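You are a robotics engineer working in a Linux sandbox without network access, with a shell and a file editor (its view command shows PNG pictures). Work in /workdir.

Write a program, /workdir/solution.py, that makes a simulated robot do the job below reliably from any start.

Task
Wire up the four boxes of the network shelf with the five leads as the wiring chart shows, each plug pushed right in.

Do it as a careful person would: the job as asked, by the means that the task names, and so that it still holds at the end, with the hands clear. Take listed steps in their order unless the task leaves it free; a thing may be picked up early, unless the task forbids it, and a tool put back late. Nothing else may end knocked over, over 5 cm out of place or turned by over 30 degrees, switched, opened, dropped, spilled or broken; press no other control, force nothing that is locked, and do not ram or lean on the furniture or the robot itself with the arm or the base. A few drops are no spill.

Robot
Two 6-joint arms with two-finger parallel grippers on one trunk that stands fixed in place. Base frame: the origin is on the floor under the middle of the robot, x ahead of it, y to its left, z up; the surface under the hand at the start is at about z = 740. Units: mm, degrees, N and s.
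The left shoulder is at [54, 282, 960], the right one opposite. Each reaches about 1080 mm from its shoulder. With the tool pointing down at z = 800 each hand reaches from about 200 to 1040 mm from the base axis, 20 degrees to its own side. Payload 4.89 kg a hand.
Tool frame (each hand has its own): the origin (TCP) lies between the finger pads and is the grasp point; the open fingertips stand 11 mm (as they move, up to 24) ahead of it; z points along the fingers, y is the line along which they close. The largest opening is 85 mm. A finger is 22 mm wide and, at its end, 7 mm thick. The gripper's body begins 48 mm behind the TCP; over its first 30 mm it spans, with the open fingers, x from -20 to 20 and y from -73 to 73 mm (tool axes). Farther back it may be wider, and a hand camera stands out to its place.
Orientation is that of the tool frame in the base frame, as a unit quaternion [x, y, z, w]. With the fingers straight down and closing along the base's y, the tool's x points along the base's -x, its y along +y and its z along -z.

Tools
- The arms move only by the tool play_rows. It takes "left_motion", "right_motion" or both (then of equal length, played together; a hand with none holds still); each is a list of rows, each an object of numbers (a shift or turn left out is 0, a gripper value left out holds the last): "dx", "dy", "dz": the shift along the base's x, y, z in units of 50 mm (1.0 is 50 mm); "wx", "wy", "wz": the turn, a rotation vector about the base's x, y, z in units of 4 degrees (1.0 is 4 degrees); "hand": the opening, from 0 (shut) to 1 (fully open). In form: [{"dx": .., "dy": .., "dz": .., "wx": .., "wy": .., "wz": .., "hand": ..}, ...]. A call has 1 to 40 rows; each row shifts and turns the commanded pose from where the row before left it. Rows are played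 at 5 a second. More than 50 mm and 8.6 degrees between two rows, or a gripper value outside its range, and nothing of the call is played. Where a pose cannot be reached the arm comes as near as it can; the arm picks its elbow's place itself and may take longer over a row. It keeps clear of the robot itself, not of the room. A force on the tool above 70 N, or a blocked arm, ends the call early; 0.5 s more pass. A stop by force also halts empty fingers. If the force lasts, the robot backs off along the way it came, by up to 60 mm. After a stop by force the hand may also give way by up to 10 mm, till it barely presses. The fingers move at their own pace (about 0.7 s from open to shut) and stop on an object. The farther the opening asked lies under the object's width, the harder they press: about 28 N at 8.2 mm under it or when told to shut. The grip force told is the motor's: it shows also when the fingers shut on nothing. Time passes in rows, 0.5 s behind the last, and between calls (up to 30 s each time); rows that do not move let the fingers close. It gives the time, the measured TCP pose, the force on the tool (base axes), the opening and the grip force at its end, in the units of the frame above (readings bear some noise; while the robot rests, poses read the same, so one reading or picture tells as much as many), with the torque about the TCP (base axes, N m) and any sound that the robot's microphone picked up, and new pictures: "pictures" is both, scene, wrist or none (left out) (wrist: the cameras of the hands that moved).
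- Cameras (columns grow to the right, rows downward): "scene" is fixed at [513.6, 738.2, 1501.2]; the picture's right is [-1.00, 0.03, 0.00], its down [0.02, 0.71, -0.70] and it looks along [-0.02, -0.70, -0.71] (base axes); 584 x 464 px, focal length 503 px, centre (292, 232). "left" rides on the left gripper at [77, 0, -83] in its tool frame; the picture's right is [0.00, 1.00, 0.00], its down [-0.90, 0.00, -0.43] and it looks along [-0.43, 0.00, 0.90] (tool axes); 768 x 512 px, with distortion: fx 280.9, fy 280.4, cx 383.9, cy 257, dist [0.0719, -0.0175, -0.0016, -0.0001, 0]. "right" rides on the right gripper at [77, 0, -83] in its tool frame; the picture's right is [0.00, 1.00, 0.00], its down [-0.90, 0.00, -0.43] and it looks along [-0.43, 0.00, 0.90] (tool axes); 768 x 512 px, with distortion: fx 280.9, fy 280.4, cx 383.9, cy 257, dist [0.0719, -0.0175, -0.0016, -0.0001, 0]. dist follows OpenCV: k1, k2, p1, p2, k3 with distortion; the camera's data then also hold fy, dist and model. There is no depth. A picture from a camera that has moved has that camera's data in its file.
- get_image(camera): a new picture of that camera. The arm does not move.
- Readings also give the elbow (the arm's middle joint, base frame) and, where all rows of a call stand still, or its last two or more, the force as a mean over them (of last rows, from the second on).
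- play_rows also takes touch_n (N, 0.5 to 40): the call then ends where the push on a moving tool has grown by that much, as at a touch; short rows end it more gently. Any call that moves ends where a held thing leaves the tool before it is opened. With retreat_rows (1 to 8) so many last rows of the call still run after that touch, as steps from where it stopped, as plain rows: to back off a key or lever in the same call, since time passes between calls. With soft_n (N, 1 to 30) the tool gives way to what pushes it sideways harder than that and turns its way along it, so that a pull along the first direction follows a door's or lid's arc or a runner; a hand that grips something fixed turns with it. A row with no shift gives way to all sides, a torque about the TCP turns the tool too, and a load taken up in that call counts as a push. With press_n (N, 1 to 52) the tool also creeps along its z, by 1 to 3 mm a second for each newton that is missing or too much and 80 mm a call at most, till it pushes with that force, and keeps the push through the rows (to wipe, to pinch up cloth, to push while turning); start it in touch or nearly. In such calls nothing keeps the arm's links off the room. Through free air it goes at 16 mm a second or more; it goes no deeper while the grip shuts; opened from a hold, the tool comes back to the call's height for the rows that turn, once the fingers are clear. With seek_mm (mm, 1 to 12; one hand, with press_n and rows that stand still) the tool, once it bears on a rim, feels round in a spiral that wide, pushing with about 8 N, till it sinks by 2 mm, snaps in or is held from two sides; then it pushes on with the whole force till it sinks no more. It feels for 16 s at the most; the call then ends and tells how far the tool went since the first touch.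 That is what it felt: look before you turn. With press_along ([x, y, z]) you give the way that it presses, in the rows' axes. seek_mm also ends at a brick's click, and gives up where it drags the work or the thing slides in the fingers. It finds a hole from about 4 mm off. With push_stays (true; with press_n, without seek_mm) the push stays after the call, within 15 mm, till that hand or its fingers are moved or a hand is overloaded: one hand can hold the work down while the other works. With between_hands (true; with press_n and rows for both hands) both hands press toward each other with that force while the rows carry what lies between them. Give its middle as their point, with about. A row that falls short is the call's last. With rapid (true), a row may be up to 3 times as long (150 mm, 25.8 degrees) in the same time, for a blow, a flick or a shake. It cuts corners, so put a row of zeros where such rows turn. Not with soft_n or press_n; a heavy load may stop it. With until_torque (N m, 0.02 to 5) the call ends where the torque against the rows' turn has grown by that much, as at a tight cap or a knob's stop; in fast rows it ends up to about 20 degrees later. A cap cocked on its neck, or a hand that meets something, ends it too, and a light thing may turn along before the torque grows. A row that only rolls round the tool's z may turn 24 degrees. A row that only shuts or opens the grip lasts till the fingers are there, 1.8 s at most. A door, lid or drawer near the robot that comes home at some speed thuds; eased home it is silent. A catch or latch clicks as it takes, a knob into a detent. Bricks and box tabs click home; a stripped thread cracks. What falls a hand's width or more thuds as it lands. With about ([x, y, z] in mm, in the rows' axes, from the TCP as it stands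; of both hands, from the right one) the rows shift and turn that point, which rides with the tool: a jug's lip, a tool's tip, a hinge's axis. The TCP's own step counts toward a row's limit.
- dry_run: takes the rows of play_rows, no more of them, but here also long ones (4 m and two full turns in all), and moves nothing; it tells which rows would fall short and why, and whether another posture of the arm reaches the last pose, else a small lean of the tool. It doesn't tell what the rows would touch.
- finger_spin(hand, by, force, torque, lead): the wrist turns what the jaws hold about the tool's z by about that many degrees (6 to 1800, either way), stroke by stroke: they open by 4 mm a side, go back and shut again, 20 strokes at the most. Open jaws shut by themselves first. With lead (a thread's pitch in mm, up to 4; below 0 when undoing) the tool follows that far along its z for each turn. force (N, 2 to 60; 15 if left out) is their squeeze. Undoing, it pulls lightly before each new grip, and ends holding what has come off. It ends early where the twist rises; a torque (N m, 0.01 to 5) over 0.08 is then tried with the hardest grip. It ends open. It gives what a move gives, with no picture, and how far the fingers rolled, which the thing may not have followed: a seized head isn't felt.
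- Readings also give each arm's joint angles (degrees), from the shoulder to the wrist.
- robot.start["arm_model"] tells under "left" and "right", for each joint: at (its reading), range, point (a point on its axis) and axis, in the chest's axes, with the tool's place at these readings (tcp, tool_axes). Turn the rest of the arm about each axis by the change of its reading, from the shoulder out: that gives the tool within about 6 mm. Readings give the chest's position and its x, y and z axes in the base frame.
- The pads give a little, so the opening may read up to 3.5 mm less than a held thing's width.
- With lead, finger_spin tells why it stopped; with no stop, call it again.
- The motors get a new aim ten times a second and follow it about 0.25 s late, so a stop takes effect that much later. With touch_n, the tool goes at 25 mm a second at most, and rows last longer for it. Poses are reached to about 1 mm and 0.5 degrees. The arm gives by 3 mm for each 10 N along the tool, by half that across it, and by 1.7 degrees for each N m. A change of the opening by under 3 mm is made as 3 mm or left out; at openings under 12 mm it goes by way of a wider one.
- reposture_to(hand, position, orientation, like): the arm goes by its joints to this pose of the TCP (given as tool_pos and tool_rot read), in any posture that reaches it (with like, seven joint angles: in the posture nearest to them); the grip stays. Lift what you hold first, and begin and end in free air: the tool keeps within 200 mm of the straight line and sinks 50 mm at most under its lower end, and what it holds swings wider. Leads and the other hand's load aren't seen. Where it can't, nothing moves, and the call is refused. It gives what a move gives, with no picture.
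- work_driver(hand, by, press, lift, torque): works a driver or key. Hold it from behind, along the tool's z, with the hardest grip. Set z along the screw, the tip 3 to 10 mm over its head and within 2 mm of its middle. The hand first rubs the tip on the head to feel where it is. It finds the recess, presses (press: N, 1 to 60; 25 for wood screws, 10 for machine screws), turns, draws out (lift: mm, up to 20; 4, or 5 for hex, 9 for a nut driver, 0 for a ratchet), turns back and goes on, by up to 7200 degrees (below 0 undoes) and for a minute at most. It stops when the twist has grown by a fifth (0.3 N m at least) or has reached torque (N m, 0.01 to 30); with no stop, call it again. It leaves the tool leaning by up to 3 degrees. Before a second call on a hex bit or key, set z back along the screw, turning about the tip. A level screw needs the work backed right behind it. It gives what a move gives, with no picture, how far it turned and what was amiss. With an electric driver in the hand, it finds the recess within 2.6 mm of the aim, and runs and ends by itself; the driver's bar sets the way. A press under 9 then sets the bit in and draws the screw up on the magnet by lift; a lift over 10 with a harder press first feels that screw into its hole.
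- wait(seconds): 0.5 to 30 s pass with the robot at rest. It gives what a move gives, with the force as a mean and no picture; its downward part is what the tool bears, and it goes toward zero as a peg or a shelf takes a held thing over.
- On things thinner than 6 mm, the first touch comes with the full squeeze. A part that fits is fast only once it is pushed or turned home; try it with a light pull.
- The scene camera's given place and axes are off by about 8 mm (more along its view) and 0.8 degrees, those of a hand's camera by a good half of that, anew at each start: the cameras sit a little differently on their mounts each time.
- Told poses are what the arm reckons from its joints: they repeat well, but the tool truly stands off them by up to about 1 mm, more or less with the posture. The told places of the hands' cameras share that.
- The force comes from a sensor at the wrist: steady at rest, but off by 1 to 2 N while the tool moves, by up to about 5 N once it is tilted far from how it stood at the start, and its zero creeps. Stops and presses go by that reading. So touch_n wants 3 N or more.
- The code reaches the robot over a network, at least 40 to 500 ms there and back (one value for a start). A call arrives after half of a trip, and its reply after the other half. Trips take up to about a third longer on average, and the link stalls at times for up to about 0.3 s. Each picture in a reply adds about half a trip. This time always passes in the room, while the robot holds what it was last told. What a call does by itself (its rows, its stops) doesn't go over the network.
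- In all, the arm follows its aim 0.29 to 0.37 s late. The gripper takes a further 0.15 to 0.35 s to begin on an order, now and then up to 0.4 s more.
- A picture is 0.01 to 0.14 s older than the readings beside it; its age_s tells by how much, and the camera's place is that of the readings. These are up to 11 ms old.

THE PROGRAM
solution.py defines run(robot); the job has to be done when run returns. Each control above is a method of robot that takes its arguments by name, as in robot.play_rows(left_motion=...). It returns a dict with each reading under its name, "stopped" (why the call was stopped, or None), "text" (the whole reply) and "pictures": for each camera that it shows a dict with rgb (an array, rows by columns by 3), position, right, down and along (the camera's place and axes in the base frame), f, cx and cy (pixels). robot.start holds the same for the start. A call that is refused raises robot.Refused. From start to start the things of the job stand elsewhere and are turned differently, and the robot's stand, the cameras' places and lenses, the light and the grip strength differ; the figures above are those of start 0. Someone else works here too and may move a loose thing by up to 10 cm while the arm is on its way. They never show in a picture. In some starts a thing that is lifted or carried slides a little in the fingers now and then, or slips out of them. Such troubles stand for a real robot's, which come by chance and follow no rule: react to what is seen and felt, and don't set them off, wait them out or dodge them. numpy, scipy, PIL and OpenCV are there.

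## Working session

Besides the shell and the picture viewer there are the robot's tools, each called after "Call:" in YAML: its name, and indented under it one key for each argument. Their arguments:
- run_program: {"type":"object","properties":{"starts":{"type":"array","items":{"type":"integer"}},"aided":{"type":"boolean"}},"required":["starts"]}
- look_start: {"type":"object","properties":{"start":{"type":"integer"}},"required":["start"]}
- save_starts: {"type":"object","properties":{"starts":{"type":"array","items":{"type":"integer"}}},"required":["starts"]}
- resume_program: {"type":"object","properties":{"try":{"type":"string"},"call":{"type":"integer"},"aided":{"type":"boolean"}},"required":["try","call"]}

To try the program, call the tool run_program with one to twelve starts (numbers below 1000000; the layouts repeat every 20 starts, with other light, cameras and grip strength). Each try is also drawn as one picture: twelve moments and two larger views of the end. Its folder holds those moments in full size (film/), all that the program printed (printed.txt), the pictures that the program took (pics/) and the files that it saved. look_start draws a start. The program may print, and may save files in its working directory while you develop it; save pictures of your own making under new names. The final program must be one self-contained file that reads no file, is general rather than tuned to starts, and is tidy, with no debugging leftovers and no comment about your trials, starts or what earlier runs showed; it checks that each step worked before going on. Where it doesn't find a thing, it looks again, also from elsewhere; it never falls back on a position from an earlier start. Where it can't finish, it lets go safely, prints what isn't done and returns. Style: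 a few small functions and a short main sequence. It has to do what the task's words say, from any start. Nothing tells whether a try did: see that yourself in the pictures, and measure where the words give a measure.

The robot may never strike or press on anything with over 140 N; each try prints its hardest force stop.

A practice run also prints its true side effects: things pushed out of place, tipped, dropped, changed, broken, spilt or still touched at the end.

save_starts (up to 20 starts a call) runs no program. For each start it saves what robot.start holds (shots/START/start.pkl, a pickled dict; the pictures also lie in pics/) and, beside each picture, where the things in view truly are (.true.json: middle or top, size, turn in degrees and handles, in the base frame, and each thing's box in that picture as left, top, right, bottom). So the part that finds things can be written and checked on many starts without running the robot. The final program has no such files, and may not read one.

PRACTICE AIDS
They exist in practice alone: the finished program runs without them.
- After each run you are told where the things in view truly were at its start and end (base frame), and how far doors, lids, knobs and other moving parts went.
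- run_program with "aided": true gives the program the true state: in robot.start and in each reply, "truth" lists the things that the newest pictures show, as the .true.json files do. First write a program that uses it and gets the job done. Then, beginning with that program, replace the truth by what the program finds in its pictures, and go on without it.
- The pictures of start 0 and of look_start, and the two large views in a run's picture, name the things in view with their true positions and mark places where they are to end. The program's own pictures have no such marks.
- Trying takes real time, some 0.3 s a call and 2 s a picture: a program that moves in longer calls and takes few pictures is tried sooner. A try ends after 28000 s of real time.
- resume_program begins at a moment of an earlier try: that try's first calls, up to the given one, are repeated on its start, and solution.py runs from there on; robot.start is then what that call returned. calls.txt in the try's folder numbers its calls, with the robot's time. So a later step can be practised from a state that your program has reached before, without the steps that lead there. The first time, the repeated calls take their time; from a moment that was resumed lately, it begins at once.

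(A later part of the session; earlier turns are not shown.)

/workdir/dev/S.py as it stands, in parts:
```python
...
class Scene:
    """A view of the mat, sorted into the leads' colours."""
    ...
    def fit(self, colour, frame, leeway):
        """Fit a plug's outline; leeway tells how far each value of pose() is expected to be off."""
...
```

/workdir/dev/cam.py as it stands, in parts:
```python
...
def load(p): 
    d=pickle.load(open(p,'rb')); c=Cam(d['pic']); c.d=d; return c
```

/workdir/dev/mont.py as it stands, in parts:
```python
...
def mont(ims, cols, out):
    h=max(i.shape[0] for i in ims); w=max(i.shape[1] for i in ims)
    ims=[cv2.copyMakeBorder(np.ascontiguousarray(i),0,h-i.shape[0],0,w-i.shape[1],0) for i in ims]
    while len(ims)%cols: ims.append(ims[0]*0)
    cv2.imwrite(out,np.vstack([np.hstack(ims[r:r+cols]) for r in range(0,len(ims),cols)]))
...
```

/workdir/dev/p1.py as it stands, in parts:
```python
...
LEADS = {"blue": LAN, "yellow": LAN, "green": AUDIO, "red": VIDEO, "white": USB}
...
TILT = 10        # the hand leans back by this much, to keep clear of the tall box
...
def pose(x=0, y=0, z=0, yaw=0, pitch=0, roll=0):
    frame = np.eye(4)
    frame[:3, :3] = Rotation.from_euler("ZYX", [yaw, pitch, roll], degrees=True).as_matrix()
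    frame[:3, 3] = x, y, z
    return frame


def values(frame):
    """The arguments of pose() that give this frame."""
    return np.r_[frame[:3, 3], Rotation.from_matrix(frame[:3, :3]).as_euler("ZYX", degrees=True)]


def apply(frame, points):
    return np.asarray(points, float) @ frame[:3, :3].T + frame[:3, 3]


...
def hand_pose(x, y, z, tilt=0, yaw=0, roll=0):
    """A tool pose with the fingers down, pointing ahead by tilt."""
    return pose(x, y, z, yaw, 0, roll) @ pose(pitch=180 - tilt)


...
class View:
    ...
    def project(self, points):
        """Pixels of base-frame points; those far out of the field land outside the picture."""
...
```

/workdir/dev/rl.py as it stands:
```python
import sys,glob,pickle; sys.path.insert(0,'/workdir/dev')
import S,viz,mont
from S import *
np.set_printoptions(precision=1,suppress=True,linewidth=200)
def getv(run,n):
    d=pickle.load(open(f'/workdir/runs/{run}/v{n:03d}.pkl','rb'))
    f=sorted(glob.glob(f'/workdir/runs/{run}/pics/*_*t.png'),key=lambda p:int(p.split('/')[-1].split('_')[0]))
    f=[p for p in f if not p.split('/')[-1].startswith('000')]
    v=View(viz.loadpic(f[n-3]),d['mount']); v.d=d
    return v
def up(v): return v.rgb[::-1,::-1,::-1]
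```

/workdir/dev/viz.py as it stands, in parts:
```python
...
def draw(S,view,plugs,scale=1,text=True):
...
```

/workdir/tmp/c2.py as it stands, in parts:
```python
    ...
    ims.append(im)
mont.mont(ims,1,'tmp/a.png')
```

```bash
cd /workdir && cat > tmp/t1.py <<'E'
import sys; sys.path.insert(0,'/workdir/dev')
from rl import *
run=sys.argv[1]; name=sys.argv[2]
last=None
for f in sorted(glob.glob(f'runs/{run}/v*.pkl')):
    d=pickle.load(open(f,'rb'))
    t=[x for x in (d['truth'] or []) if name in x['name'] and 'plug' in x['name']]
    s=[( *[round(a) for a in x['centre']], round(x['yaw']), x['tilt'], round(x['foot_top_z'][1]-x['foot_top_z'][0])) for x in t]
    if len(s)==2:
        if s!=last: print(f[-8:-4],s)
        last=s
E
python3 tmp/t1.py 008_start3 yellow; echo;  python3 tmp/t1.py 008_start4 yellow; echo;  python3 tmp/t1.py 008_start1 yellow; grep -e JOB -e FAIL -e LOST -e "not seen" runs/008_start1/log.txt runs/008_start4/log.txt | cut -c6-
```

```text
v003 [(659, 346, 754, -90, 90, 13), (659, 274, 754, -90, 90, 13)]
v017 [(660, 346, 754, -90, 90, 13), (660, 274, 754, -90, 90, 13)]
v026 [(660, 346, 754, -90, 90, 13), (659, 274, 754, -90, 90, 13)]
v027 [(659, 346, 754, -90, 90, 13), (659, 274, 754, -90, 90, 13)]
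v029 [(660, 346, 754, -90, 90, 13), (660, 274, 754, -90, 90, 13)]
v033 [(659, 346, 754, -90, 90, 13), (659, 274, 754, -90, 90, 13)]
v047 [(660, 346, 754, -90, 90, 13), (660, 274, 754, -90, 90, 13)]
v050 [(659, 346, 754, -90, 90, 13), (660, 274, 754, -90, 90, 13)]
v051 [(659, 346, 754, -90, 90, 13), (659, 274, 754, -90, 90, 13)]
v053 [(660, 346, 754, -90, 90, 13), (659, 274, 754, -90, 90, 13)]
v057 [(659, 346, 754, -90, 90, 13), (659, 274, 754, -90, 90, 13)]
v062 [(659, 346, 755, -90, 90, 13), (659, 274, 754, -90, 90, 13)]
v063 [(660, 346, 810, -90, 90, 13), (659, 274, 754, -90, 90, 13)]
v064 [(683, 55, 783, -90, 90, 13), (671, 243, 755, 121, 91, 14)]
v065 [(710, 54, 784, -90, 90, 14), (671, 244, 755, 124, 91, 14)]
v068 [(710, 54, 784, -90, 90, 14), (672, 244, 755, 125, 91, 14)]
v069 [(710, 54, 784, -90, 90, 14), (659, 242, 756, 112, 82, 20)]
v070 [(710, 54, 784, -90, 90, 14), (659, 243, 754, 99, 90, 13)]
v071 [(710, 54, 784, -90, 90, 14), (659, 244, 754, 98, 90, 13)]
v074 [(710, 54, 784, -90, 90, 14), (659, 244, 758, 98, 103, 24)]
v075 [(710, 54, 784, -90, 90, 14), (660, 244, 812, 98, 103, 25)]
v076 [(710, 54, 784, -90, 90, 13), (680, 213, 788, 90, 103, 25)]
v077 [(711, 54, 784, -90, 90, 13), (698, 213, 788, 90, 104, 25)]
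v078 [(711, 54, 784, -90, 90, 13), (698, 214, 788, 90, 104, 26)]
v079 [(711, 54, 784, -90, 90, 13), (698, 212, 788, 90, 105, 26)]
v080 [(711, 54, 784, -90, 90, 14), (698, 212, 790, 91, 105, 25)]
v081 [(711, 54, 784, -90, 90, 14), (698, 213, 786, 90, 106, 26)]
v082 [(711, 54, 784, -90, 90, 14), (651, 216, 756, 121, 94, 17)]
v085 [(711, 54, 784, -90, 90, 14), (652, 215, 756, 121, 94, 17)]
v086 [(711, 54, 784, -90, 90, 14), (652, 215, 810, 121, 94, 17)]
v087 [(711, 54, 784, -90, 90, 14), (684, 213, 785, 90, 94, 17)]
v088 [(711, 54, 784, -90, 90, 14), (710, 213, 783, 90, 92, 15)]

v003 [(559, 196, 754, -90, 90, 13), (559, 124, 754, -90, 90, 13)]
v053 [(560, 196, 754, -90, 90, 13), (559, 124, 754, -90, 90, 13)]
v057 [(559, 196, 754, -90, 90, 13), (559, 124, 754, -90, 90, 13)]
v062 [(559, 196, 755, -89, 90, 13), (559, 124, 754, -90, 90, 13)]
v063 [(559, 196, 809, -89, 90, 13), (559, 124, 754, -90, 90, 13)]
v064 [(581, -97, 784, -90, 92, 14), (571, 94, 755, 121, 91, 14)]
v065 [(610, -96, 784, -90, 91, 14), (571, 94, 755, 124, 91, 14)]
v068 [(610, -96, 784, -90, 91, 14), (572, 96, 755, 126, 91, 14)]
v069 [(610, -96, 784, -90, 91, 14), (556, 91, 756, 111, 84, 18)]
v070 [(610, -96, 784, -90, 91, 14), (556, 93, 754, 98, 90, 13)]
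v071 [(610, -96, 784, -90, 91, 14), (556, 93, 754, 97, 90, 13)]
v074 [(610, -96, 784, -90, 91, 14), (557, 92, 758, 97, 105, 26)]
v075 [(610, -96, 784, -90, 91, 14), (557, 100, 755, 103, 91, 13)]
v080 [(610, -96, 784, -90, 91, 14), (560, 99, 758, 103, 104, 25)]
v081 [(610, -96, 784, -90, 91, 14), (559, 99, 813, 103, 108, 28)]
v082 [(610, -96, 784, -90, 91, 14), (584, 62, 788, 90, 108, 28)]
v083 [(610, -96, 784, -90, 91, 14), (598, 63, 787, 90, 108, 28)]
v084 [(611, -96, 784, -90, 91, 14), (598, 64, 788, 90, 108, 28)]
v085 [(611, -96, 784, -90, 91, 14), (598, 61, 788, 90, 108, 28)]
v086 [(611, -96, 784, -90, 91, 14), (598, 62, 790, 90, 108, 28)]
v087 [(611, -96, 784, -90, 91, 14), (598, 62, 785, 90, 108, 28)]
v088 [(611, -96, 784, -90, 91, 14), (556, 67, 756, 120, 95, 18)]
v092 [(611, -96, 784, -90, 91, 14), (556, 68, 811, 120, 95, 17)]
v093 [(611, -96, 784, -90, 91, 14), (583, 62, 786, 90, 95, 17)]
v094 [(612, -95, 784, -91, 91, 14), (609, 63, 783, 90, 93, 16)]
v095 [(612, -95, 784, -91, 90, 14), (600, 63, 787, 90, 92, 15)]
v096 [(612, -95, 784, -91, 90, 14), (600, 61, 785, 90, 92, 15)]
v097 [(612, -95, 784, -91, 90, 14), (600, 63, 787, 90, 92, 14)]
v098 [(613, -95, 784, -91, 90, 14), (613, 63, 783, 90, 92, 15)]

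v003 [(512, 296, 754, -91, 90, 13), (511, 224, 754, -91, 90, 13)]
v029 [(512, 296, 754, -91, 90, 13), (512, 224, 754, -91, 90, 13)]
v033 [(512, 296, 754, -91, 90, 13), (511, 224, 754, -91, 90, 13)]
v041 [(512, 296, 754, -90, 90, 13), (511, 224, 754, -91, 90, 13)]
v045 [(512, 296, 754, -91, 90, 13), (511, 224, 754, -91, 90, 13)]
v056 [(512, 295, 755, -90, 90, 14), (511, 224, 754, -91, 90, 13)]
v057 [(512, 295, 810, -90, 90, 13), (511, 224, 754, -91, 90, 13)]
v058 [(534, 2, 784, -91, 95, 18), (522, 193, 755, 115, 90, 13)]
v059 [(559, 3, 783, -90, 92, 15), (522, 194, 755, 123, 91, 14)]
v062 [(559, 3, 783, -90, 92, 15), (522, 195, 755, 123, 91, 14)]
v063 [(559, 3, 783, -90, 92, 15), (521, 195, 755, 123, 91, 14)]
v064 [(559, 3, 783, -90, 92, 15), (522, 195, 754, 123, 90, 13)]
v065 [(559, 3, 783, -90, 92, 15), (522, 195, 754, 122, 90, 13)]
v068 [(559, 3, 783, -90, 92, 15), (522, 197, 755, 121, 90, 13)]
v069 [(559, 3, 783, -91, 92, 15), (504, 200, 769, 125, 42, 48)]
v070 [(559, 3, 783, -91, 92, 15), (502, 198, 755, 130, 89, 14)]
v071 [(559, 3, 783, -91, 92, 15), (504, 198, 755, 137, 90, 14)]
v072 [(559, 3, 783, -91, 91, 15), (504, 198, 756, 144, 90, 17)]
v075 [(559, 3, 783, -91, 91, 15), (505, 198, 755, 145, 89, 14)]
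v076 [(559, 3, 783, -91, 91, 15), (504, 197, 810, 145, 89, 14)]
v077 [(559, 3, 784, -91, 91, 15), (533, 161, 785, 90, 89, 14)]
v078 [(559, 3, 784, -91, 91, 14), (557, 162, 785, 90, 89, 15)]
v079 [(559, 3, 784, -91, 91, 14), (560, 162, 785, 90, 88, 15)]
v080 [(560, 3, 784, -92, 91, 14), (549, 160, 785, 90, 89, 14)]
v081 [(560, 3, 784, -92, 91, 14), (558, 162, 785, 90, 88, 16)]
v082 [(560, 3, 784, -92, 91, 14), (550, 160, 784, 89, 87, 16)]
v083 [(560, 4, 784, -92, 91, 14), (488, 178, 762, -19, 92, 18)]
v086 [(560, 4, 784, -92, 91, 14), (485, 179, 761, -3, 94, 20)]
v089 [(560, 4, 784, -92, 91, 14), (481, 178, 761, -1, 95, 21)]
v092 [(560, 4, 784, -93, 91, 14), (483, 177, 761, 2, 94, 20)]
v095 [(560, 4, 784, -93, 91, 14), (486, 175, 761, -6, 93, 19)]
v098 [(560, 4, 784, -93, 91, 14), (483, 173, 760, 5, 95, 21)]
v101 [(560, 4, 784, -93, 91, 14), (487, 170, 760, 14, 94, 20)]
008_start1/log.txt:[35 54s p17] JOB right white MINI PC USB
008_start1/log.txt:[62 92s p23] JOB right red DESK SWITCH VIDEO B
008_start1/log.txt:[87 130s p29] JOB right white DESK SWITCH USB B
008_start1/log.txt:[113 170s p35] JOB right green DESK SWITCH AUDIO
008_start1/log.txt:[138 208s p41] JOB right green MINI PC AUDIO
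008_start1/log.txt:[163 246s p47] JOB right red MINI PC VIDEO
008_start1/log.txt:[189 291s p53] JOB left yellow MINI PC LAN
008_start1/log.txt:[214 330s p59] JOB left blue DRIVE BOX LAN
008_start1/log.txt:[239 367s p65] JOB left blue NETWORK SWITCH 3
008_start1/log.txt:[268 409s p72] JOB left yellow NETWORK SWITCH 1
008_start1/log.txt:[307 469s p82]   FAILED
008_start1/log.txt:[314 480s p83] JOB left yellow NETWORK SWITCH 1
008_start1/log.txt:[329 504s p86] JOB left yellow NETWORK SWITCH 1
008_start1/log.txt:[344 528s p89] JOB left yellow NETWORK SWITCH 1
008_start1/log.txt:[359 553s p92] JOB left yellow NETWORK SWITCH 1
008_start1/log.txt:[374 577s p95] JOB left yellow NETWORK SWITCH 1
008_start1/log.txt:[389 602s p98] JOB left yellow NETWORK SWITCH 1
008_start4/log.txt:[35 53s p17] JOB right blue NETWORK SWITCH 3
008_start4/log.txt:[61 88s p23] JOB right red DESK SWITCH VIDEO B
008_start4/log.txt:[86 125s p29] JOB right white DESK SWITCH USB B
008_start4/log.txt:[111 162s p35] JOB right white MINI PC USB
008_start4/log.txt:[137 200s p41] JOB right green DESK SWITCH AUDIO
008_start4/log.txt:[162 237s p47] JOB right green MINI PC AUDIO
008_start4/log.txt:[187 275s p53] JOB right red MINI PC VIDEO
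008_start4/log.txt:[213 316s p59] JOB left yellow MINI PC LAN
008_start4/log.txt:[239 357s p65] JOB left blue DRIVE BOX LAN
008_start4/log.txt:[264 393s p71] JOB left yellow NETWORK SWITCH 1
008_start4/log.txt:[280 415s p76]   LOST 0.0
008_start4/log.txt:[284 420s p77] JOB left yellow NETWORK SWITCH 1
008_start4/log.txt:[320 466s p87]   FAILED
008_start4/log.txt:[327 477s p88] JOB left yellow NETWORK SWITCH 1
```

```bash
cd /workdir && cat > tmp/m.py <<'E'
import sys; sys.path.insert(0,'/workdir/dev')
from rl import *
# usage: m.py cols scale run:n,n,n ...
cols=int(sys.argv[1]); sc=float(sys.argv[2]); ims=[]
for a in sys.argv[3:]:
    run,ns=a.split(':')
    for n in ns.split(','):
        crop=n.endswith('c'); n=int(n.rstrip('c'))
        im=np.ascontiguousarray(up(getv(run,n)))
        if crop: im=cv2.resize(im[120:376,192:576],None,fx=2,fy=2,interpolation=cv2.INTER_CUBIC)
        im=cv2.resize(im,None,fx=sc,fy=sc,interpolation=cv2.INTER_AREA)
        cv2.putText(im,f'{run[4:]} {n}',(5,15),0,.5,(0,255,255)); ims.append(im)
mont.mont(ims,cols,'tmp/a.png')
E
python3 tmp/m.py 2 1 008_start3:71,73,74,76 008_start2:3 008_start1:83
```

```text
(no output)
```

View /workdir/tmp/a.png

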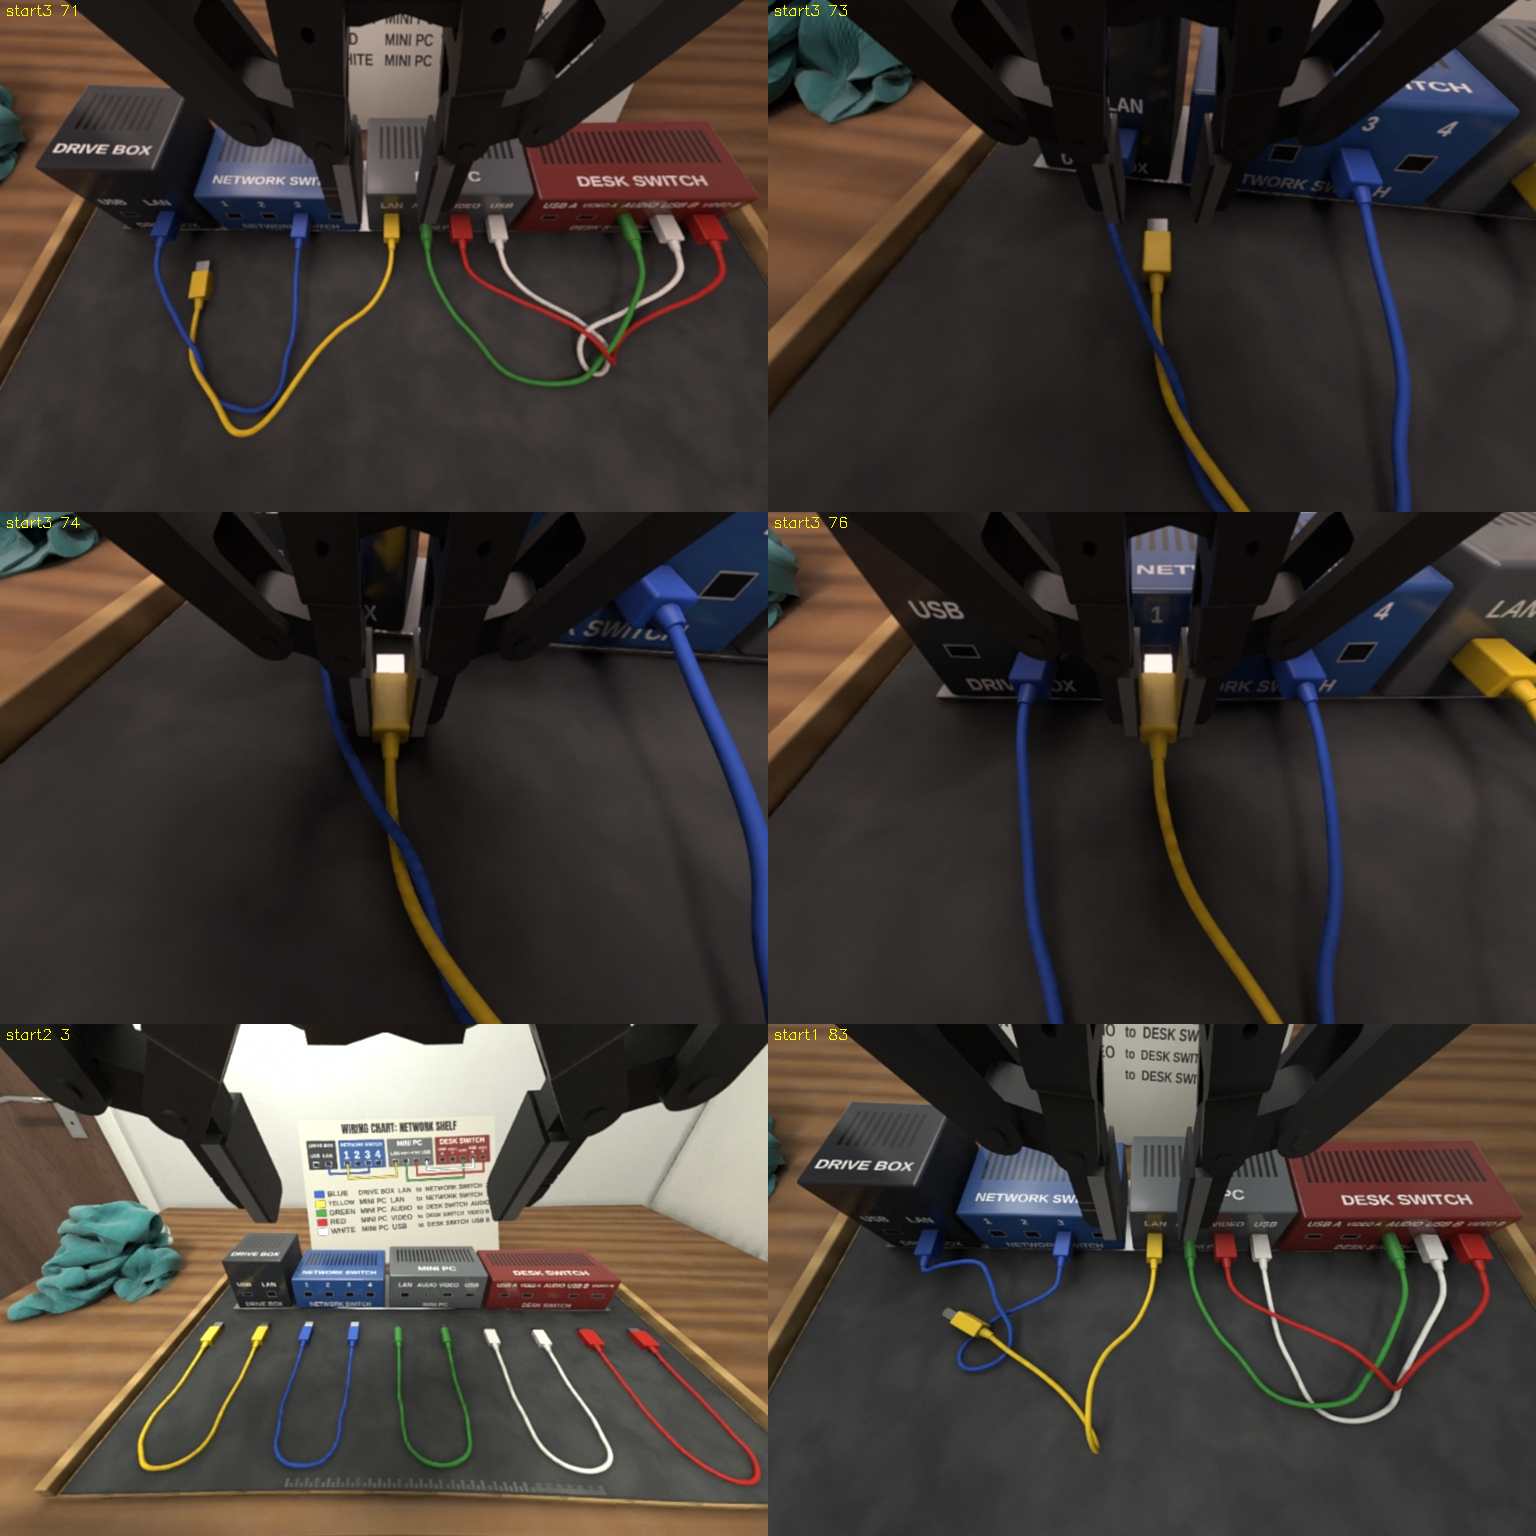

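```bash
cd /workdir && cat > dev/inhand.py <<'E'
import sys; sys.path.insert(0,'/workdir/dev')
from rl import *
def true_plugs(d):
    out=[]
    for x in d['truth'] or []:
        if x['name'].endswith('plug'):
            c=x['name'].split()[0]; k=LEADS[c]
            out.append((c,np.array(x['centre']),x['yaw']+90,x['tilt']-90,(k.nose-11)/2))
    return out
def held_truth(d):
    if d['opening']>23 or d['opening']<8: return None
    ps=true_plugs(d)
    if not ps: return None
    c,ctr,yaw,tilt,off=min(ps,key=lambda p:norm(p[1]-d['tool'][:3,3]))
    if norm(ctr-d['tool'][:3,3])>40 or abs(LEADS[c].width-d['opening'])>1.5: return None
    lev=d['tool']@inv(hand_pose(0,0,0,TILT))
    P=lev@pose(*apply(inv(lev),ctr),0,-tilt,0)@pose(-off)
    return c,P,values(inv(lev)@P)
if __name__=='__main__':
  for run in sys.argv[1:]:
    line='';last=-5
    for f in sorted(glob.glob(f'runs/{run}/v*.pkl')):
        d=pickle.load(open(f,'rb')); n=int(f[-7:-4]); h=held_truth(d)
        if h:
            if n!=last+1: line+=f'\n{run} {n} {h[0]:6s}'
            line+=f' | {h[2][0]:4.1f} {h[2][2]:5.1f} {h[2][4]:3.0f}'; last=n
    print(line)
E
python3 dev/inhand.py 008_start1 008_start3 008_start4 | cut -c1-150
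```

```text
008_start1 20 white  |  3.2 -22.3   0 |  3.4 -22.8   0 |  3.3 -23.3   0
008_start1 26 red    |  6.2 -22.2   0 |  6.2 -23.2  -5 |  6.5 -22.6  -5
008_start1 32 white  |  4.1 -22.3  -1 |  3.4 -22.1  -1 |  3.5 -22.9  -1
008_start1 38 green  |  5.7 -21.5   0 |  6.0 -21.8   0 |  6.3 -21.9   0
008_start1 44 green  |  7.2 -22.6   0 |  7.5 -22.2   0 |  6.6 -22.0   0
008_start1 50 red    |  7.3 -21.8   0 |  7.4 -22.2   0 |  7.7 -22.1   0
008_start1 56 yellow |  9.9 -19.5   0 |  9.7 -19.4   0 | 10.1 -20.4  -5
008_start1 62 blue   |  8.0 -19.9   0 |  8.2 -20.8   0 |  7.7 -20.2   0
008_start1 68 blue   |  6.8 -28.4   0 |  6.9 -28.9   0 |  7.1 -28.8   0 |  6.1 -28.3   0
008_start1 75 yellow |  8.1 -20.2   1 |  6.8 -20.5   1 |  8.0 -20.1   1 |  7.7 -20.1   1 |  7.4 -20.1   2 |  7.6 -20.1   1 |  7.5 -20.4   2 |  7.3 -20

008_start3 14 blue   |  5.8 -19.5   0 |  6.6 -19.8   0 |  6.7 -20.1   0
008_start3 26 red    |  9.1 -22.3   0 |  9.0 -23.0   0 |  8.8 -23.2   0
008_start3 32 white  |  5.0 -22.5   0 |  4.5 -22.9   0 |  4.6 -22.8   0
008_start3 38 white  |  3.2 -22.0   0 |  3.2 -21.9   0 |  3.1 -22.4   0
008_start3 44 green  |  7.9 -21.3   0 |  8.3 -21.5   0 |  8.7 -21.7   0
008_start3 50 green  |  6.5 -20.7   0 |  6.9 -21.2   0 |  6.7 -21.1   0
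008_start3 56 red    |  8.3 -21.8   0 |  8.1 -22.6   0 |  8.9 -22.1   0
008_start3 62 yellow |  5.8 -19.7   0 |  6.9 -19.8   0 |  7.0 -20.9   0
008_start3 68 blue   |  5.8 -24.2   0 |  5.9 -24.3   0 |  6.2 -23.2   0
008_start3 74 yellow |  5.7 -17.6 -13 |  5.9 -18.2 -13 |  5.5 -17.6 -13 |  5.7 -17.5 -14 |  5.6 -17.5 -14 |  5.4 -17.6 -15 |  5.3 -17.2 -15 |  5.1 -17
008_start3 85 yellow |  7.4 -19.7  -4 |  7.1 -20.6  -4 |  8.0 -20.1  -4

008_start4 20 blue   |  5.8 -20.6   0 |  6.6 -21.4   0 |  6.1 -21.5   0
008_start4 26 red    |  7.1 -20.9   0 |  6.1 -21.5   0 |  6.2 -21.3   1
008_start4 32 white  |  3.4 -22.3   0 |  3.6 -23.4   0 |  2.9 -23.4   0
008_start4 38 white  |  2.3 -22.7   0 |  2.5 -22.6   0 |  2.7 -22.7   0
008_start4 44 green  |  4.9 -21.4   1 |  5.1 -21.7   0 |  5.1 -22.2   0
008_start4 50 green  |  5.6 -21.0   0 |  5.8 -21.4   0 |  5.1 -21.6   0
008_start4 56 red    |  6.6 -21.6   0 |  6.4 -22.0   0 |  6.1 -22.2   1
008_start4 62 yellow |  5.9 -19.6   0 |  5.6 -20.3   0 |  6.3 -20.2  -2
008_start4 68 blue   |  7.8 -22.1   0 |  7.8 -22.1   0 |  8.2 -21.7   0
008_start4 74 yellow |  6.9 -18.8 -15
008_start4 80 yellow |  9.3 -20.5 -14 |  8.7 -20.4 -18 |  8.7 -20.6 -18 |  8.8 -21.0 -18 |  8.6 -20.3 -18 |  8.6 -20.7 -18 |  8.5 -20.8 -18 |  8.5 -21
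008_start4 91 yellow |  7.3 -18.9  -5 |  7.9 -18.6  -5 |  8.1 -18.7  -5 |  7.9 -19.0  -3 |  7.5 -19.9  -2 |  7.6 -20.0  -2 |  7.5 -19.8  -2
```

```bash
cd /workdir && sed -n '/p82\]   FAILED/,$p' runs/008_start1/log.txt | grep -v seated | head -20 | cut -c1-150; echo; cat runs/008_start[134]/log.txt | grep -A1 -e feel | grep -e feel -e push | awk '{ $1="";$2="";$3=""; print}' | sed 's/\[ */[/g' | awk '{printf "%s %s %s %s w=%s %s%s", $1,$2,$3,$4,($NF=="SNAP"?$(NF-1):$NF),($NF=="SNAP"?"SNAP":""),($1=="push"?"\n":" | ")}' | grep SNAP
```

```text
[307 469s p82]   FAILED
[314 480s p83] survey yellow [-84. 203.  62.   0.] 0.89;
[314 480s p83] JOB left yellow NETWORK SWITCH 1
[317 485s p84]   track [1.28, -0.16, -0.0, -0.13] 4
[321 491s p85]   close [-85.5 203.7 -29.9  62.5   0.    0. ] 0.91
[324 496s p85]   grip 12.8 None [-0.7 -0.1  1.3]
[329 504s p86] survey yellow [-89. 203.  65.   0.] 0.90;
[329 504s p86] JOB left yellow NETWORK SWITCH 1
[332 509s p87]   track [0.27, 0.08, 0.0, -0.01] 4
[336 515s p88]   close [-89.5 203.9 -29.9  66.    0.    0. ] 0.91
[339 521s p88]   grip 13.2 None [-0.3 -0.1  0.9]
[344 528s p89] survey yellow [-94. 202.  67.   0.] 0.90;
[344 528s p89] JOB left yellow NETWORK SWITCH 1
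[347 533s p90]   track [-0.28, 0.1, -0.0, -0.03] 4
[351 539s p91]   close [-93.3 202.7 -29.9  68.2   0.    0. ] 0.91
[354 545s p91]   grip 13.2 None [ 1.3 -0.2  2.5]
[359 553s p92] survey yellow [-92. 200.  66.   0.] 0.89;
[359 553s p92] JOB left yellow NETWORK SWITCH 1
[362 557s p93]   track [0.06, -0.01, -0.0, 0.03] 4
[366 564s p94]   close [-91.8 201.4 -29.9  67.7   0.    0. ] 0.89

feel [-7.3 0.1 -1.1 w=20.0  | push [3.4 -0.6 -0.8 w=20.0 SNAP
feel [-7.7 -0.6 -0.3 w=10.8  | push [2.2 -0.5 -0.4 w=10.8 SNAP
feel [-6.4 -0.4 -0.2 w=10.8  | push [2.2 0. -0.3 w=10.8 SNAP
feel [-5.4 -0.1 -0.5 w=20.0  | push [0.8 0. -0.2 w=20.0 SNAP
feel [-11.3 0.2 -0.7 w=14.8  | push [-1.1 0.5 -1.1 w=14.8 SNAP
feel [-10.1 0.7 -0.4 w=14.8  | push [1. 0.8 -0.3 w=15.2 SNAP
feel [-6.2 1.2 0.4 w=15.2  | push [3.3 1.1 -0.1 w=14.8 SNAP
feel [-6.6 0.3 -0.8 w=15.3  | push [0.8 0. -0.4 w=14.8 SNAP
feel [-6.4 -0.2 -0.5 w=20.0  | push [1.7 -0.6 -0.4 w=20.0 SNAP
feel [-3. -0.1 -0.3 w=16.0  | push [4.2 -0.4 -0.3 w=16.0 SNAP
feel [-11.4 0.2 -0.7 w=10.8  | push [1.3 -0.4 -0.2 w=10.8 SNAP
feel [-7.3 0.2 -0.5 w=10.8  | push [0.8 0.2 -0.6 w=10.8 SNAP
feel [-6.8 -0.1 0. w=20.0  | push [0.5 -0.1 -0.4 w=20.0 SNAP
feel [-6.9 0.1 -0.2 w=14.8  | push [1.1 -0.1 -0.2 w=14.8 SNAP
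feel [-6.5 -0. -0.4 w=15.3  | push [1.7 0.1 -0.2 w=15.3 SNAP
feel [-10. -0. -2.2 w=14.8  | push [0.2 -0.1 -2.1 w=14.8 SNAP
feel [-9.1 -0.8 -0.4 w=14.8  | push [0.1 -0.6 -0.5 w=14.8 SNAP
feel [-6.5 -0.6 -0.1 w=19.9  | push [1.5 -0.8 -0.2 w=19.9 SNAP
feel [-2.2 -0.2 -0.4 w=16.0  | push [4. -0.5 -0.2 w=16.0 SNAP
feel [-7.3 -1. 0.3 w=10.8  | push [1.4 -0.9 0.2 w=10.8 SNAP
feel [-10.7 -0.2 -0.1 w=10.8  | push [1.8 -0.8 -0.2 w=10.8 SNAP
feel [-8. 0.1 -0.3 w=19.9  | push [0.9 -0.8 -0.1 w=19.9 SNAP
feel [-7.4 0.5 -1. w=14.8  | push [0.6 0.6 -0.6 w=14.8 SNAP
feel [-6.2 0.9 -2.1 w=14.8  | push [3.5 0.7 -1.8 w=14.8 SNAP
```

```bash
cd /workdir && sed -n '/p72\] JOB/,/FAILED/p' runs/008_start1/log.txt | cut -c1-120; echo; sed -n '/p88\] JOB/,$p' runs/008_start4/log.txt | grep -v seated | cut -c1-120;  python3 tmp/m.py 3 0.66 008_start1:77c,78c,79c 008_start4:19c,32c,31c
```

```text
[268 409s p72] JOB left yellow NETWORK SWITCH 1
[271 414s p73]   track [-0.07, -0.12, -0.0, -0.02] 4
[275 420s p74]   close [-69.6 218.7 -29.9  54.7   0.    0. ] 0.88
[278 426s p74]   grip 15.2 None [ 0.5 -0.4  0.7]
[282 431s p76]   carried 15.2 None [ 0.4  3.1 -2.6]
[284 433s p77]   track [0.66, -0.29, -0.0, 0.06] 3
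[285 435s p77]   before [-15.9   0.6   0.3  -0.1  -0.   -0.3] [-1.1  1.  -0.4] 15.2 
[286 437s p77]   feel [-8.   0.6  0.   0.2  0.5  0. ] [-3.3  1.2 -0.5] 15.2 
[287 439s p77]   push [-3.   0.7 -0.   0.2  0.2  0.1] [-4.9  1.6 -0.3] 15.2 
[288 441s p77]   push [-2.7  0.8 -0.   0.1  0.2  0. ] [-4.6  1.5 -0.6] 15.2 
[290 443s p78]   before [-14.9  -0.    0.4  -0.2  -1.    0.1] [-0.3  0.1 -0.7] 15.2 
[291 445s p78]   feel [-7.8  0.8 -0.3 -0.1 -0.3 -0.1] [-2.8  0.8  0.2] 15.2 
[292 448s p78]   push [-0.4  1.1 -0.2 -0.   0.2 -0.3] [ 3.9 -0.1 -2.8] 14.8 
[293 449s p78]   push [0.6 0.8 0.  0.1 0.5 0.2] [-14.6   1.8   2.1] 14.8 
[295 452s p79]   before [-10.6  -1.    0.5  -0.3  -0.6   0.3] [-0.8  1.  -0.7] 15.2 
[296 453s p79]   feel [-10.5  -0.7   0.3  -0.3  -0.5   0.3] [-0.6  0.9 -0.9] 15.2 
[297 455s p79]   push [-10.5  -0.9   0.    0.2  -0.4   0. ] [-0.8  0.8 -0.8] 14.8 
[299 457s p80]   before [-14.7  -0.4   2.2   0.1  -0.4   0. ] [-0.2  0.  -0.7] 14.8 
[300 459s p80]   feel [-9.8  0.5  1.9 -0.2  0.2  0.3] [-1.   1.  -0.8] 14.8 
[301 461s p80]   push [-2.6  0.3  0.3  0.4  0.5  0.2] [ 0.8  2.6 -4.1] 14.8 
[302 463s p80]   push [-1.5  0.6  0.3  0.1  0.1  0. ] [ 1.7  1.8 -3.8] 14.8 
[304 465s p81]   before [-16.3  -1.8  -0.5  -0.5  -0.6  -0.6] [-0.1 -0.3 -0.1] 15.2 
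[305 467s p81]   feel [-9.3 -1.1 -1.2 -0.4 -0.4 -0.5] [-1.1  0.3 -0.6] 14.8 
[306 469s p81]   push [-9.2 -0.7 -0.9 -0.1  0.1 -0.2] [-0.9  0.8 -0.9] 14.8 
[307 469s p82]   FAILED

[327 477s p88] JOB left yellow NETWORK SWITCH 1
[330 482s p89]   track [0.31, 0.17, -0.0, -0.09] 4
[334 487s p90]   close [-67.3 186.8 -29.9  30.    0.    0. ] 0.85
[337 493s p90]   grip 14.8 None [-0.3  0.8  0.2]
[341 497s p92]   carried 14.8 None [0.  0.3 0.1]
[343 499s p93]   track [0.04, -0.25, -0.0, 0.06] 2
[344 501s p93]   before [-16.3  -0.5  -0.2  -0.    0.    0.1] [-0.1  0.6 -0.4] 14.8 
[345 503s p93]   feel [-12.   -0.3  -0.5  -0.    0.3   0. ] [-0.6  0.3 -0.4] 14.8 
[346 505s p93]   push [-1.1  0.8 -2.8  0.2  1.4 -0. ] [ 1.3  2.3 -0.5] 14.8 
[347 507s p93]   push [-1.   0.9 -2.8 -0.2  1.1  0.1] [-17.9   4.6  -1.3] 14.8 
[349 510s p94]   before [-9.4 -0.2  2.5 -0.2 -1.1 -0.1] [-4.2  0.4 -2. ] 14.8 
[350 511s p94]   feel [-9.8 -0.1  3.  -0.3 -1.  -0.1] [-0.6 -0.1 -0.9] 14.8 
[351 513s p94]   push [-9.6  0.1  2.1 -0.  -0.2 -0.1] [-1.   0.5 -1.1] 14.8 
[353 514s p95]   before [-15.6  -1.2   1.   -0.   -0.2  -0.1] [ 0.   0.5 -0.3] 14.8 
[354 516s p95]   feel [-9.8 -1.  -0.2 -0.  -0.2 -0.1] [-1.   0.7 -0.1] 14.8 
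[355 518s p95]   push [-9.7 -1.2  0.2  0.1  0.1  0.1] [-2.2  0.5 -0.3] 14.8 
[357 520s p96]   before [-15.3   0.3   2.3   0.1   0.1  -0. ] [ 0.5  0.2 -0.3] 14.8 
[358 522s p96]   feel [-9.5  0.4  1.8 -0.   0.   0.1] [-1.6  0.4 -0.2] 14.8 
[359 524s p96]   push [-9.6  0.3  2.  -0.1  0.1  0.2] [-1.1  0.3 -0.5] 14.8 
[361 525s p97]   before [-15.5   0.3  -2.1   0.4  -0.2  -0.2] [0.3 0.  0. ] 14.8 
[362 527s p97]   feel [-6.2  0.9 -2.1 -0.1 -0.2 -0.2] [-1.5  0.2 -0.2] 14.8 
[363 530s p97]   push [ 3.5  0.7 -1.8  0.1  0.4  0.1] [-11.8   5.    1.9] 14.8 SNAP
[364 531s p97]   eased [ 3.5  0.7 -1.9  0.2  0.   0.1] [ 1.2  2.  -1.1] 14.8 
[369 537s p98] survey
```

View /workdir/tmp/a.png

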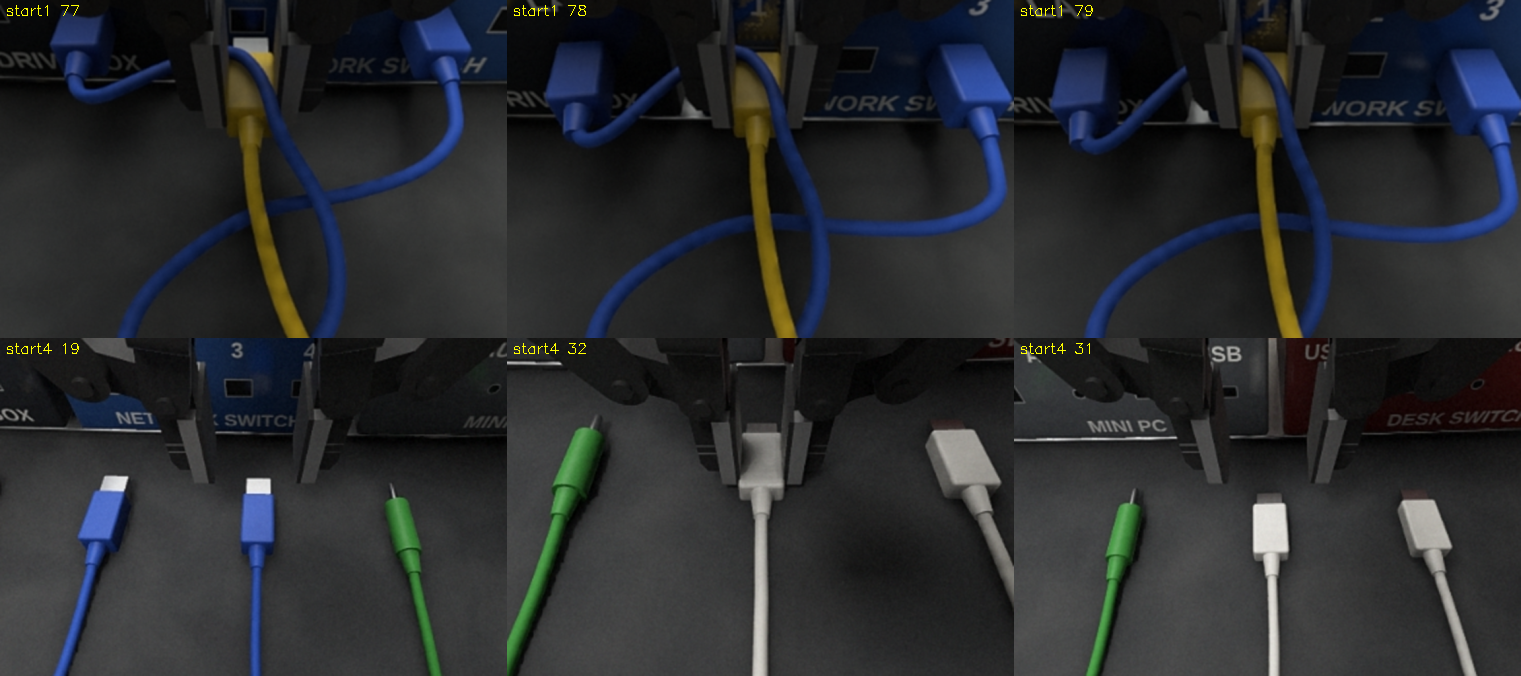

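```bash
cd /workdir && cat > dev/ih2.py <<'E'
import sys; sys.path.insert(0,'/workdir/dev')
from inhand import *
def cases(runs):
  for run in runs:
    last=-5
    for f in sorted(glob.glob(f'runs/{run}/v*.pkl')):
        d=pickle.load(open(f,'rb')); n=int(f[-7:-4]); h=held_truth(d)
        if h:
            k=k+1 if n==last+1 else 0; last=n
            if k<=2: yield run,n,k,h
if __name__=='__main__':
  ims=[]
  for run,n,k,(c,P,val) in cases(sys.argv[1:]):
    if k!=2: continue
    v=getv(run,n); sc=Scene(v,v.d['shelf'])
    lev=v.d['tool']@inv(hand_pose(0,0,0,TILT))
    g=lev@pose(7,0,-26.8+LEADS[c].height/2)
    p=sc.fit(c,g,(3,0.7,3,0,10,0))
    e=values(inv(lev)@p.pose)
    tip=lambda Q: apply(inv(lev)@Q,[14+LEADS[c].nose,0,0])
    print(run[4:],n,c,'true',val[[0,2,4]],'err',(e-val)[[0,2,4]],'tip',(tip(p.pose)-tip(P))[[0,2]],round(p.match,2))
    im=viz.draw(S,v,[p],3,False); x,y=(np.array([767,511])-v.project(P[:3,3]))*3
    a=im[int(y)-130:int(y)+150,int(x)-75:int(x)+75]
    m=cv2.resize((sc.maps[c]*255).astype(np.uint8)[::-1,::-1],None,fx=3,fy=3)[int(y)-130:int(y)+150,int(x)-75:int(x)+75]
    ims+=[a,np.dstack([m]*3)]
  mont.mont(ims[:60],10,'tmp/a.png')
E
python3 dev/ih2.py 008_start1 008_start3 008_start4
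```

```text
start1 22 white true [  3.3 -23.3   0. ] err [ 7.6 -6.   2.3] tip [ 7.6 -6.9] 0.72
start1 28 red true [  6.5 -22.6  -5. ] err [ 0.7 -0.2  1.3] tip [ 0.8 -0.7] 0.94
start1 34 white true [  3.5 -22.9  -1. ] err [ 8.6 -6.4  7.3] tip [ 8.4 -9.2] 0.52
start1 40 green true [  6.3 -21.9   0. ] err [ 0.9 -0.3 -4.6] tip [0.8 1.9] 0.86
start1 46 green true [  6.6 -22.    0. ] err [-0.4  1.1 -4. ] tip [-0.5  3. ] 0.9
start1 52 red true [  7.7 -22.1   0. ] err [-0.  -0.   1.6] tip [-0.  -0.6] 0.92
start1 58 yellow true [ 10.1 -20.4  -5. ] err [-1.7 -0.   9.7] tip [-1.7 -4.4] 0.6
start1 64 blue true [  7.7 -20.2   0. ] err [-1.6 -0.4  2.9] tip [-1.7 -1.8] 0.83
start1 70 blue true [  7.1 -28.8   0. ] err [-2.4  2.9 -2.7] tip [-2.5  4.1] 0.87
start1 77 yellow true [  8.  -20.1   1. ] err [ 2.8 -4.6  4.3] tip [ 2.7 -6.6] 0.51
start3 16 blue true [  6.7 -20.1   0. ] err [-0.3  1.4 -1.9] tip [-0.3  2.2] 0.92
start3 28 red true [  8.8 -23.2   0. ] err [ 0.2  0.4 -2.9] tip [0.2 1.5] 0.94
start3 34 white true [  4.6 -22.8   0. ] err [ 7.1 -6.7  6.9] tip [ 6.9 -9.3] 0.5
start3 40 white true [  3.1 -22.4   0. ] err [ 7.  -7.2  6.2] tip [ 6.8 -9.6] 0.67
start3 46 green true [  8.7 -21.7   0. ] err [-0.  -1.2 -3.1] tip [-0.1  0.3] 0.85
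start3 52 green true [  6.7 -21.1   0. ] err [ 2.1 -0.8 -3.8] tip [2.1 1. ] 0.84
start3 58 red true [  8.9 -22.1   0. ] err [-1.4  0.4  2.3] tip [-1.4 -0.5] 0.92
start3 64 yellow true [  7.  -20.9   0. ] err [ 2.  -2.   2.8] tip [ 2.  -3.2] 0.71
start3 70 blue true [  6.2 -23.2   0. ] err [-2.1  2.1  4.1] tip [-2.1  0.2] 0.85
start3 76 yellow true [  5.5 -17.6 -13. ] err [ 2.9 -3.7 16.6] tip [  3.6 -11.2] 0.48
start3 87 yellow true [  8.  -20.1  -4. ] err [ 1.7 -1.6  8.5] tip [ 1.7 -5.4] 0.5
start4 22 blue true [  6.1 -21.5   0. ] err [ 0.1  2.  -1.4] tip [0.1 2.7] 0.96
start4 28 red true [  6.2 -21.3   1. ] err [ 2.9 -1.2 -3.1] tip [ 2.9 -0. ] 0.92
start4 34 white true [  2.9 -23.4   0. ] err [ 9.  -6.9  6.7] tip [ 8.8 -9.5] 0.49
start4 40 white true [  2.7 -22.7   0. ] err [ 6.1 -7.2  8.1] tip [  5.9 -10.3] 0.72
start4 46 green true [  5.1 -22.2   0. ] err [ 1.4 -0.4 -4.5] tip [1.3 1.8] 0.88
start4 52 green true [  5.1 -21.6   0. ] err [ 0.7  0.9 -4.4] tip [0.6 2.9] 0.9
start4 58 red true [  6.1 -22.2   1. ] err [0.8 0.2 2.2] tip [ 0.8 -0.7] 0.92
start4 64 yellow true [  6.3 -20.2  -2. ] err [ 1.4 -2.6  3.2] tip [ 1.4 -4.1] 0.73
start4 70 blue true [  8.2 -21.7   0. ] err [-0.8 -0.5  1.6] tip [-0.8 -1.2] 0.92
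start4 82 yellow true [  8.7 -20.6 -18. ] err [ 1.4 -2.8 15. ] tip [ 2.6 -9.5] 0.49
start4 93 yellow true [  8.1 -18.7  -5. ] err [ 1.2 -2.9  4.4] tip [ 1.3 -4.9] 0.48
```

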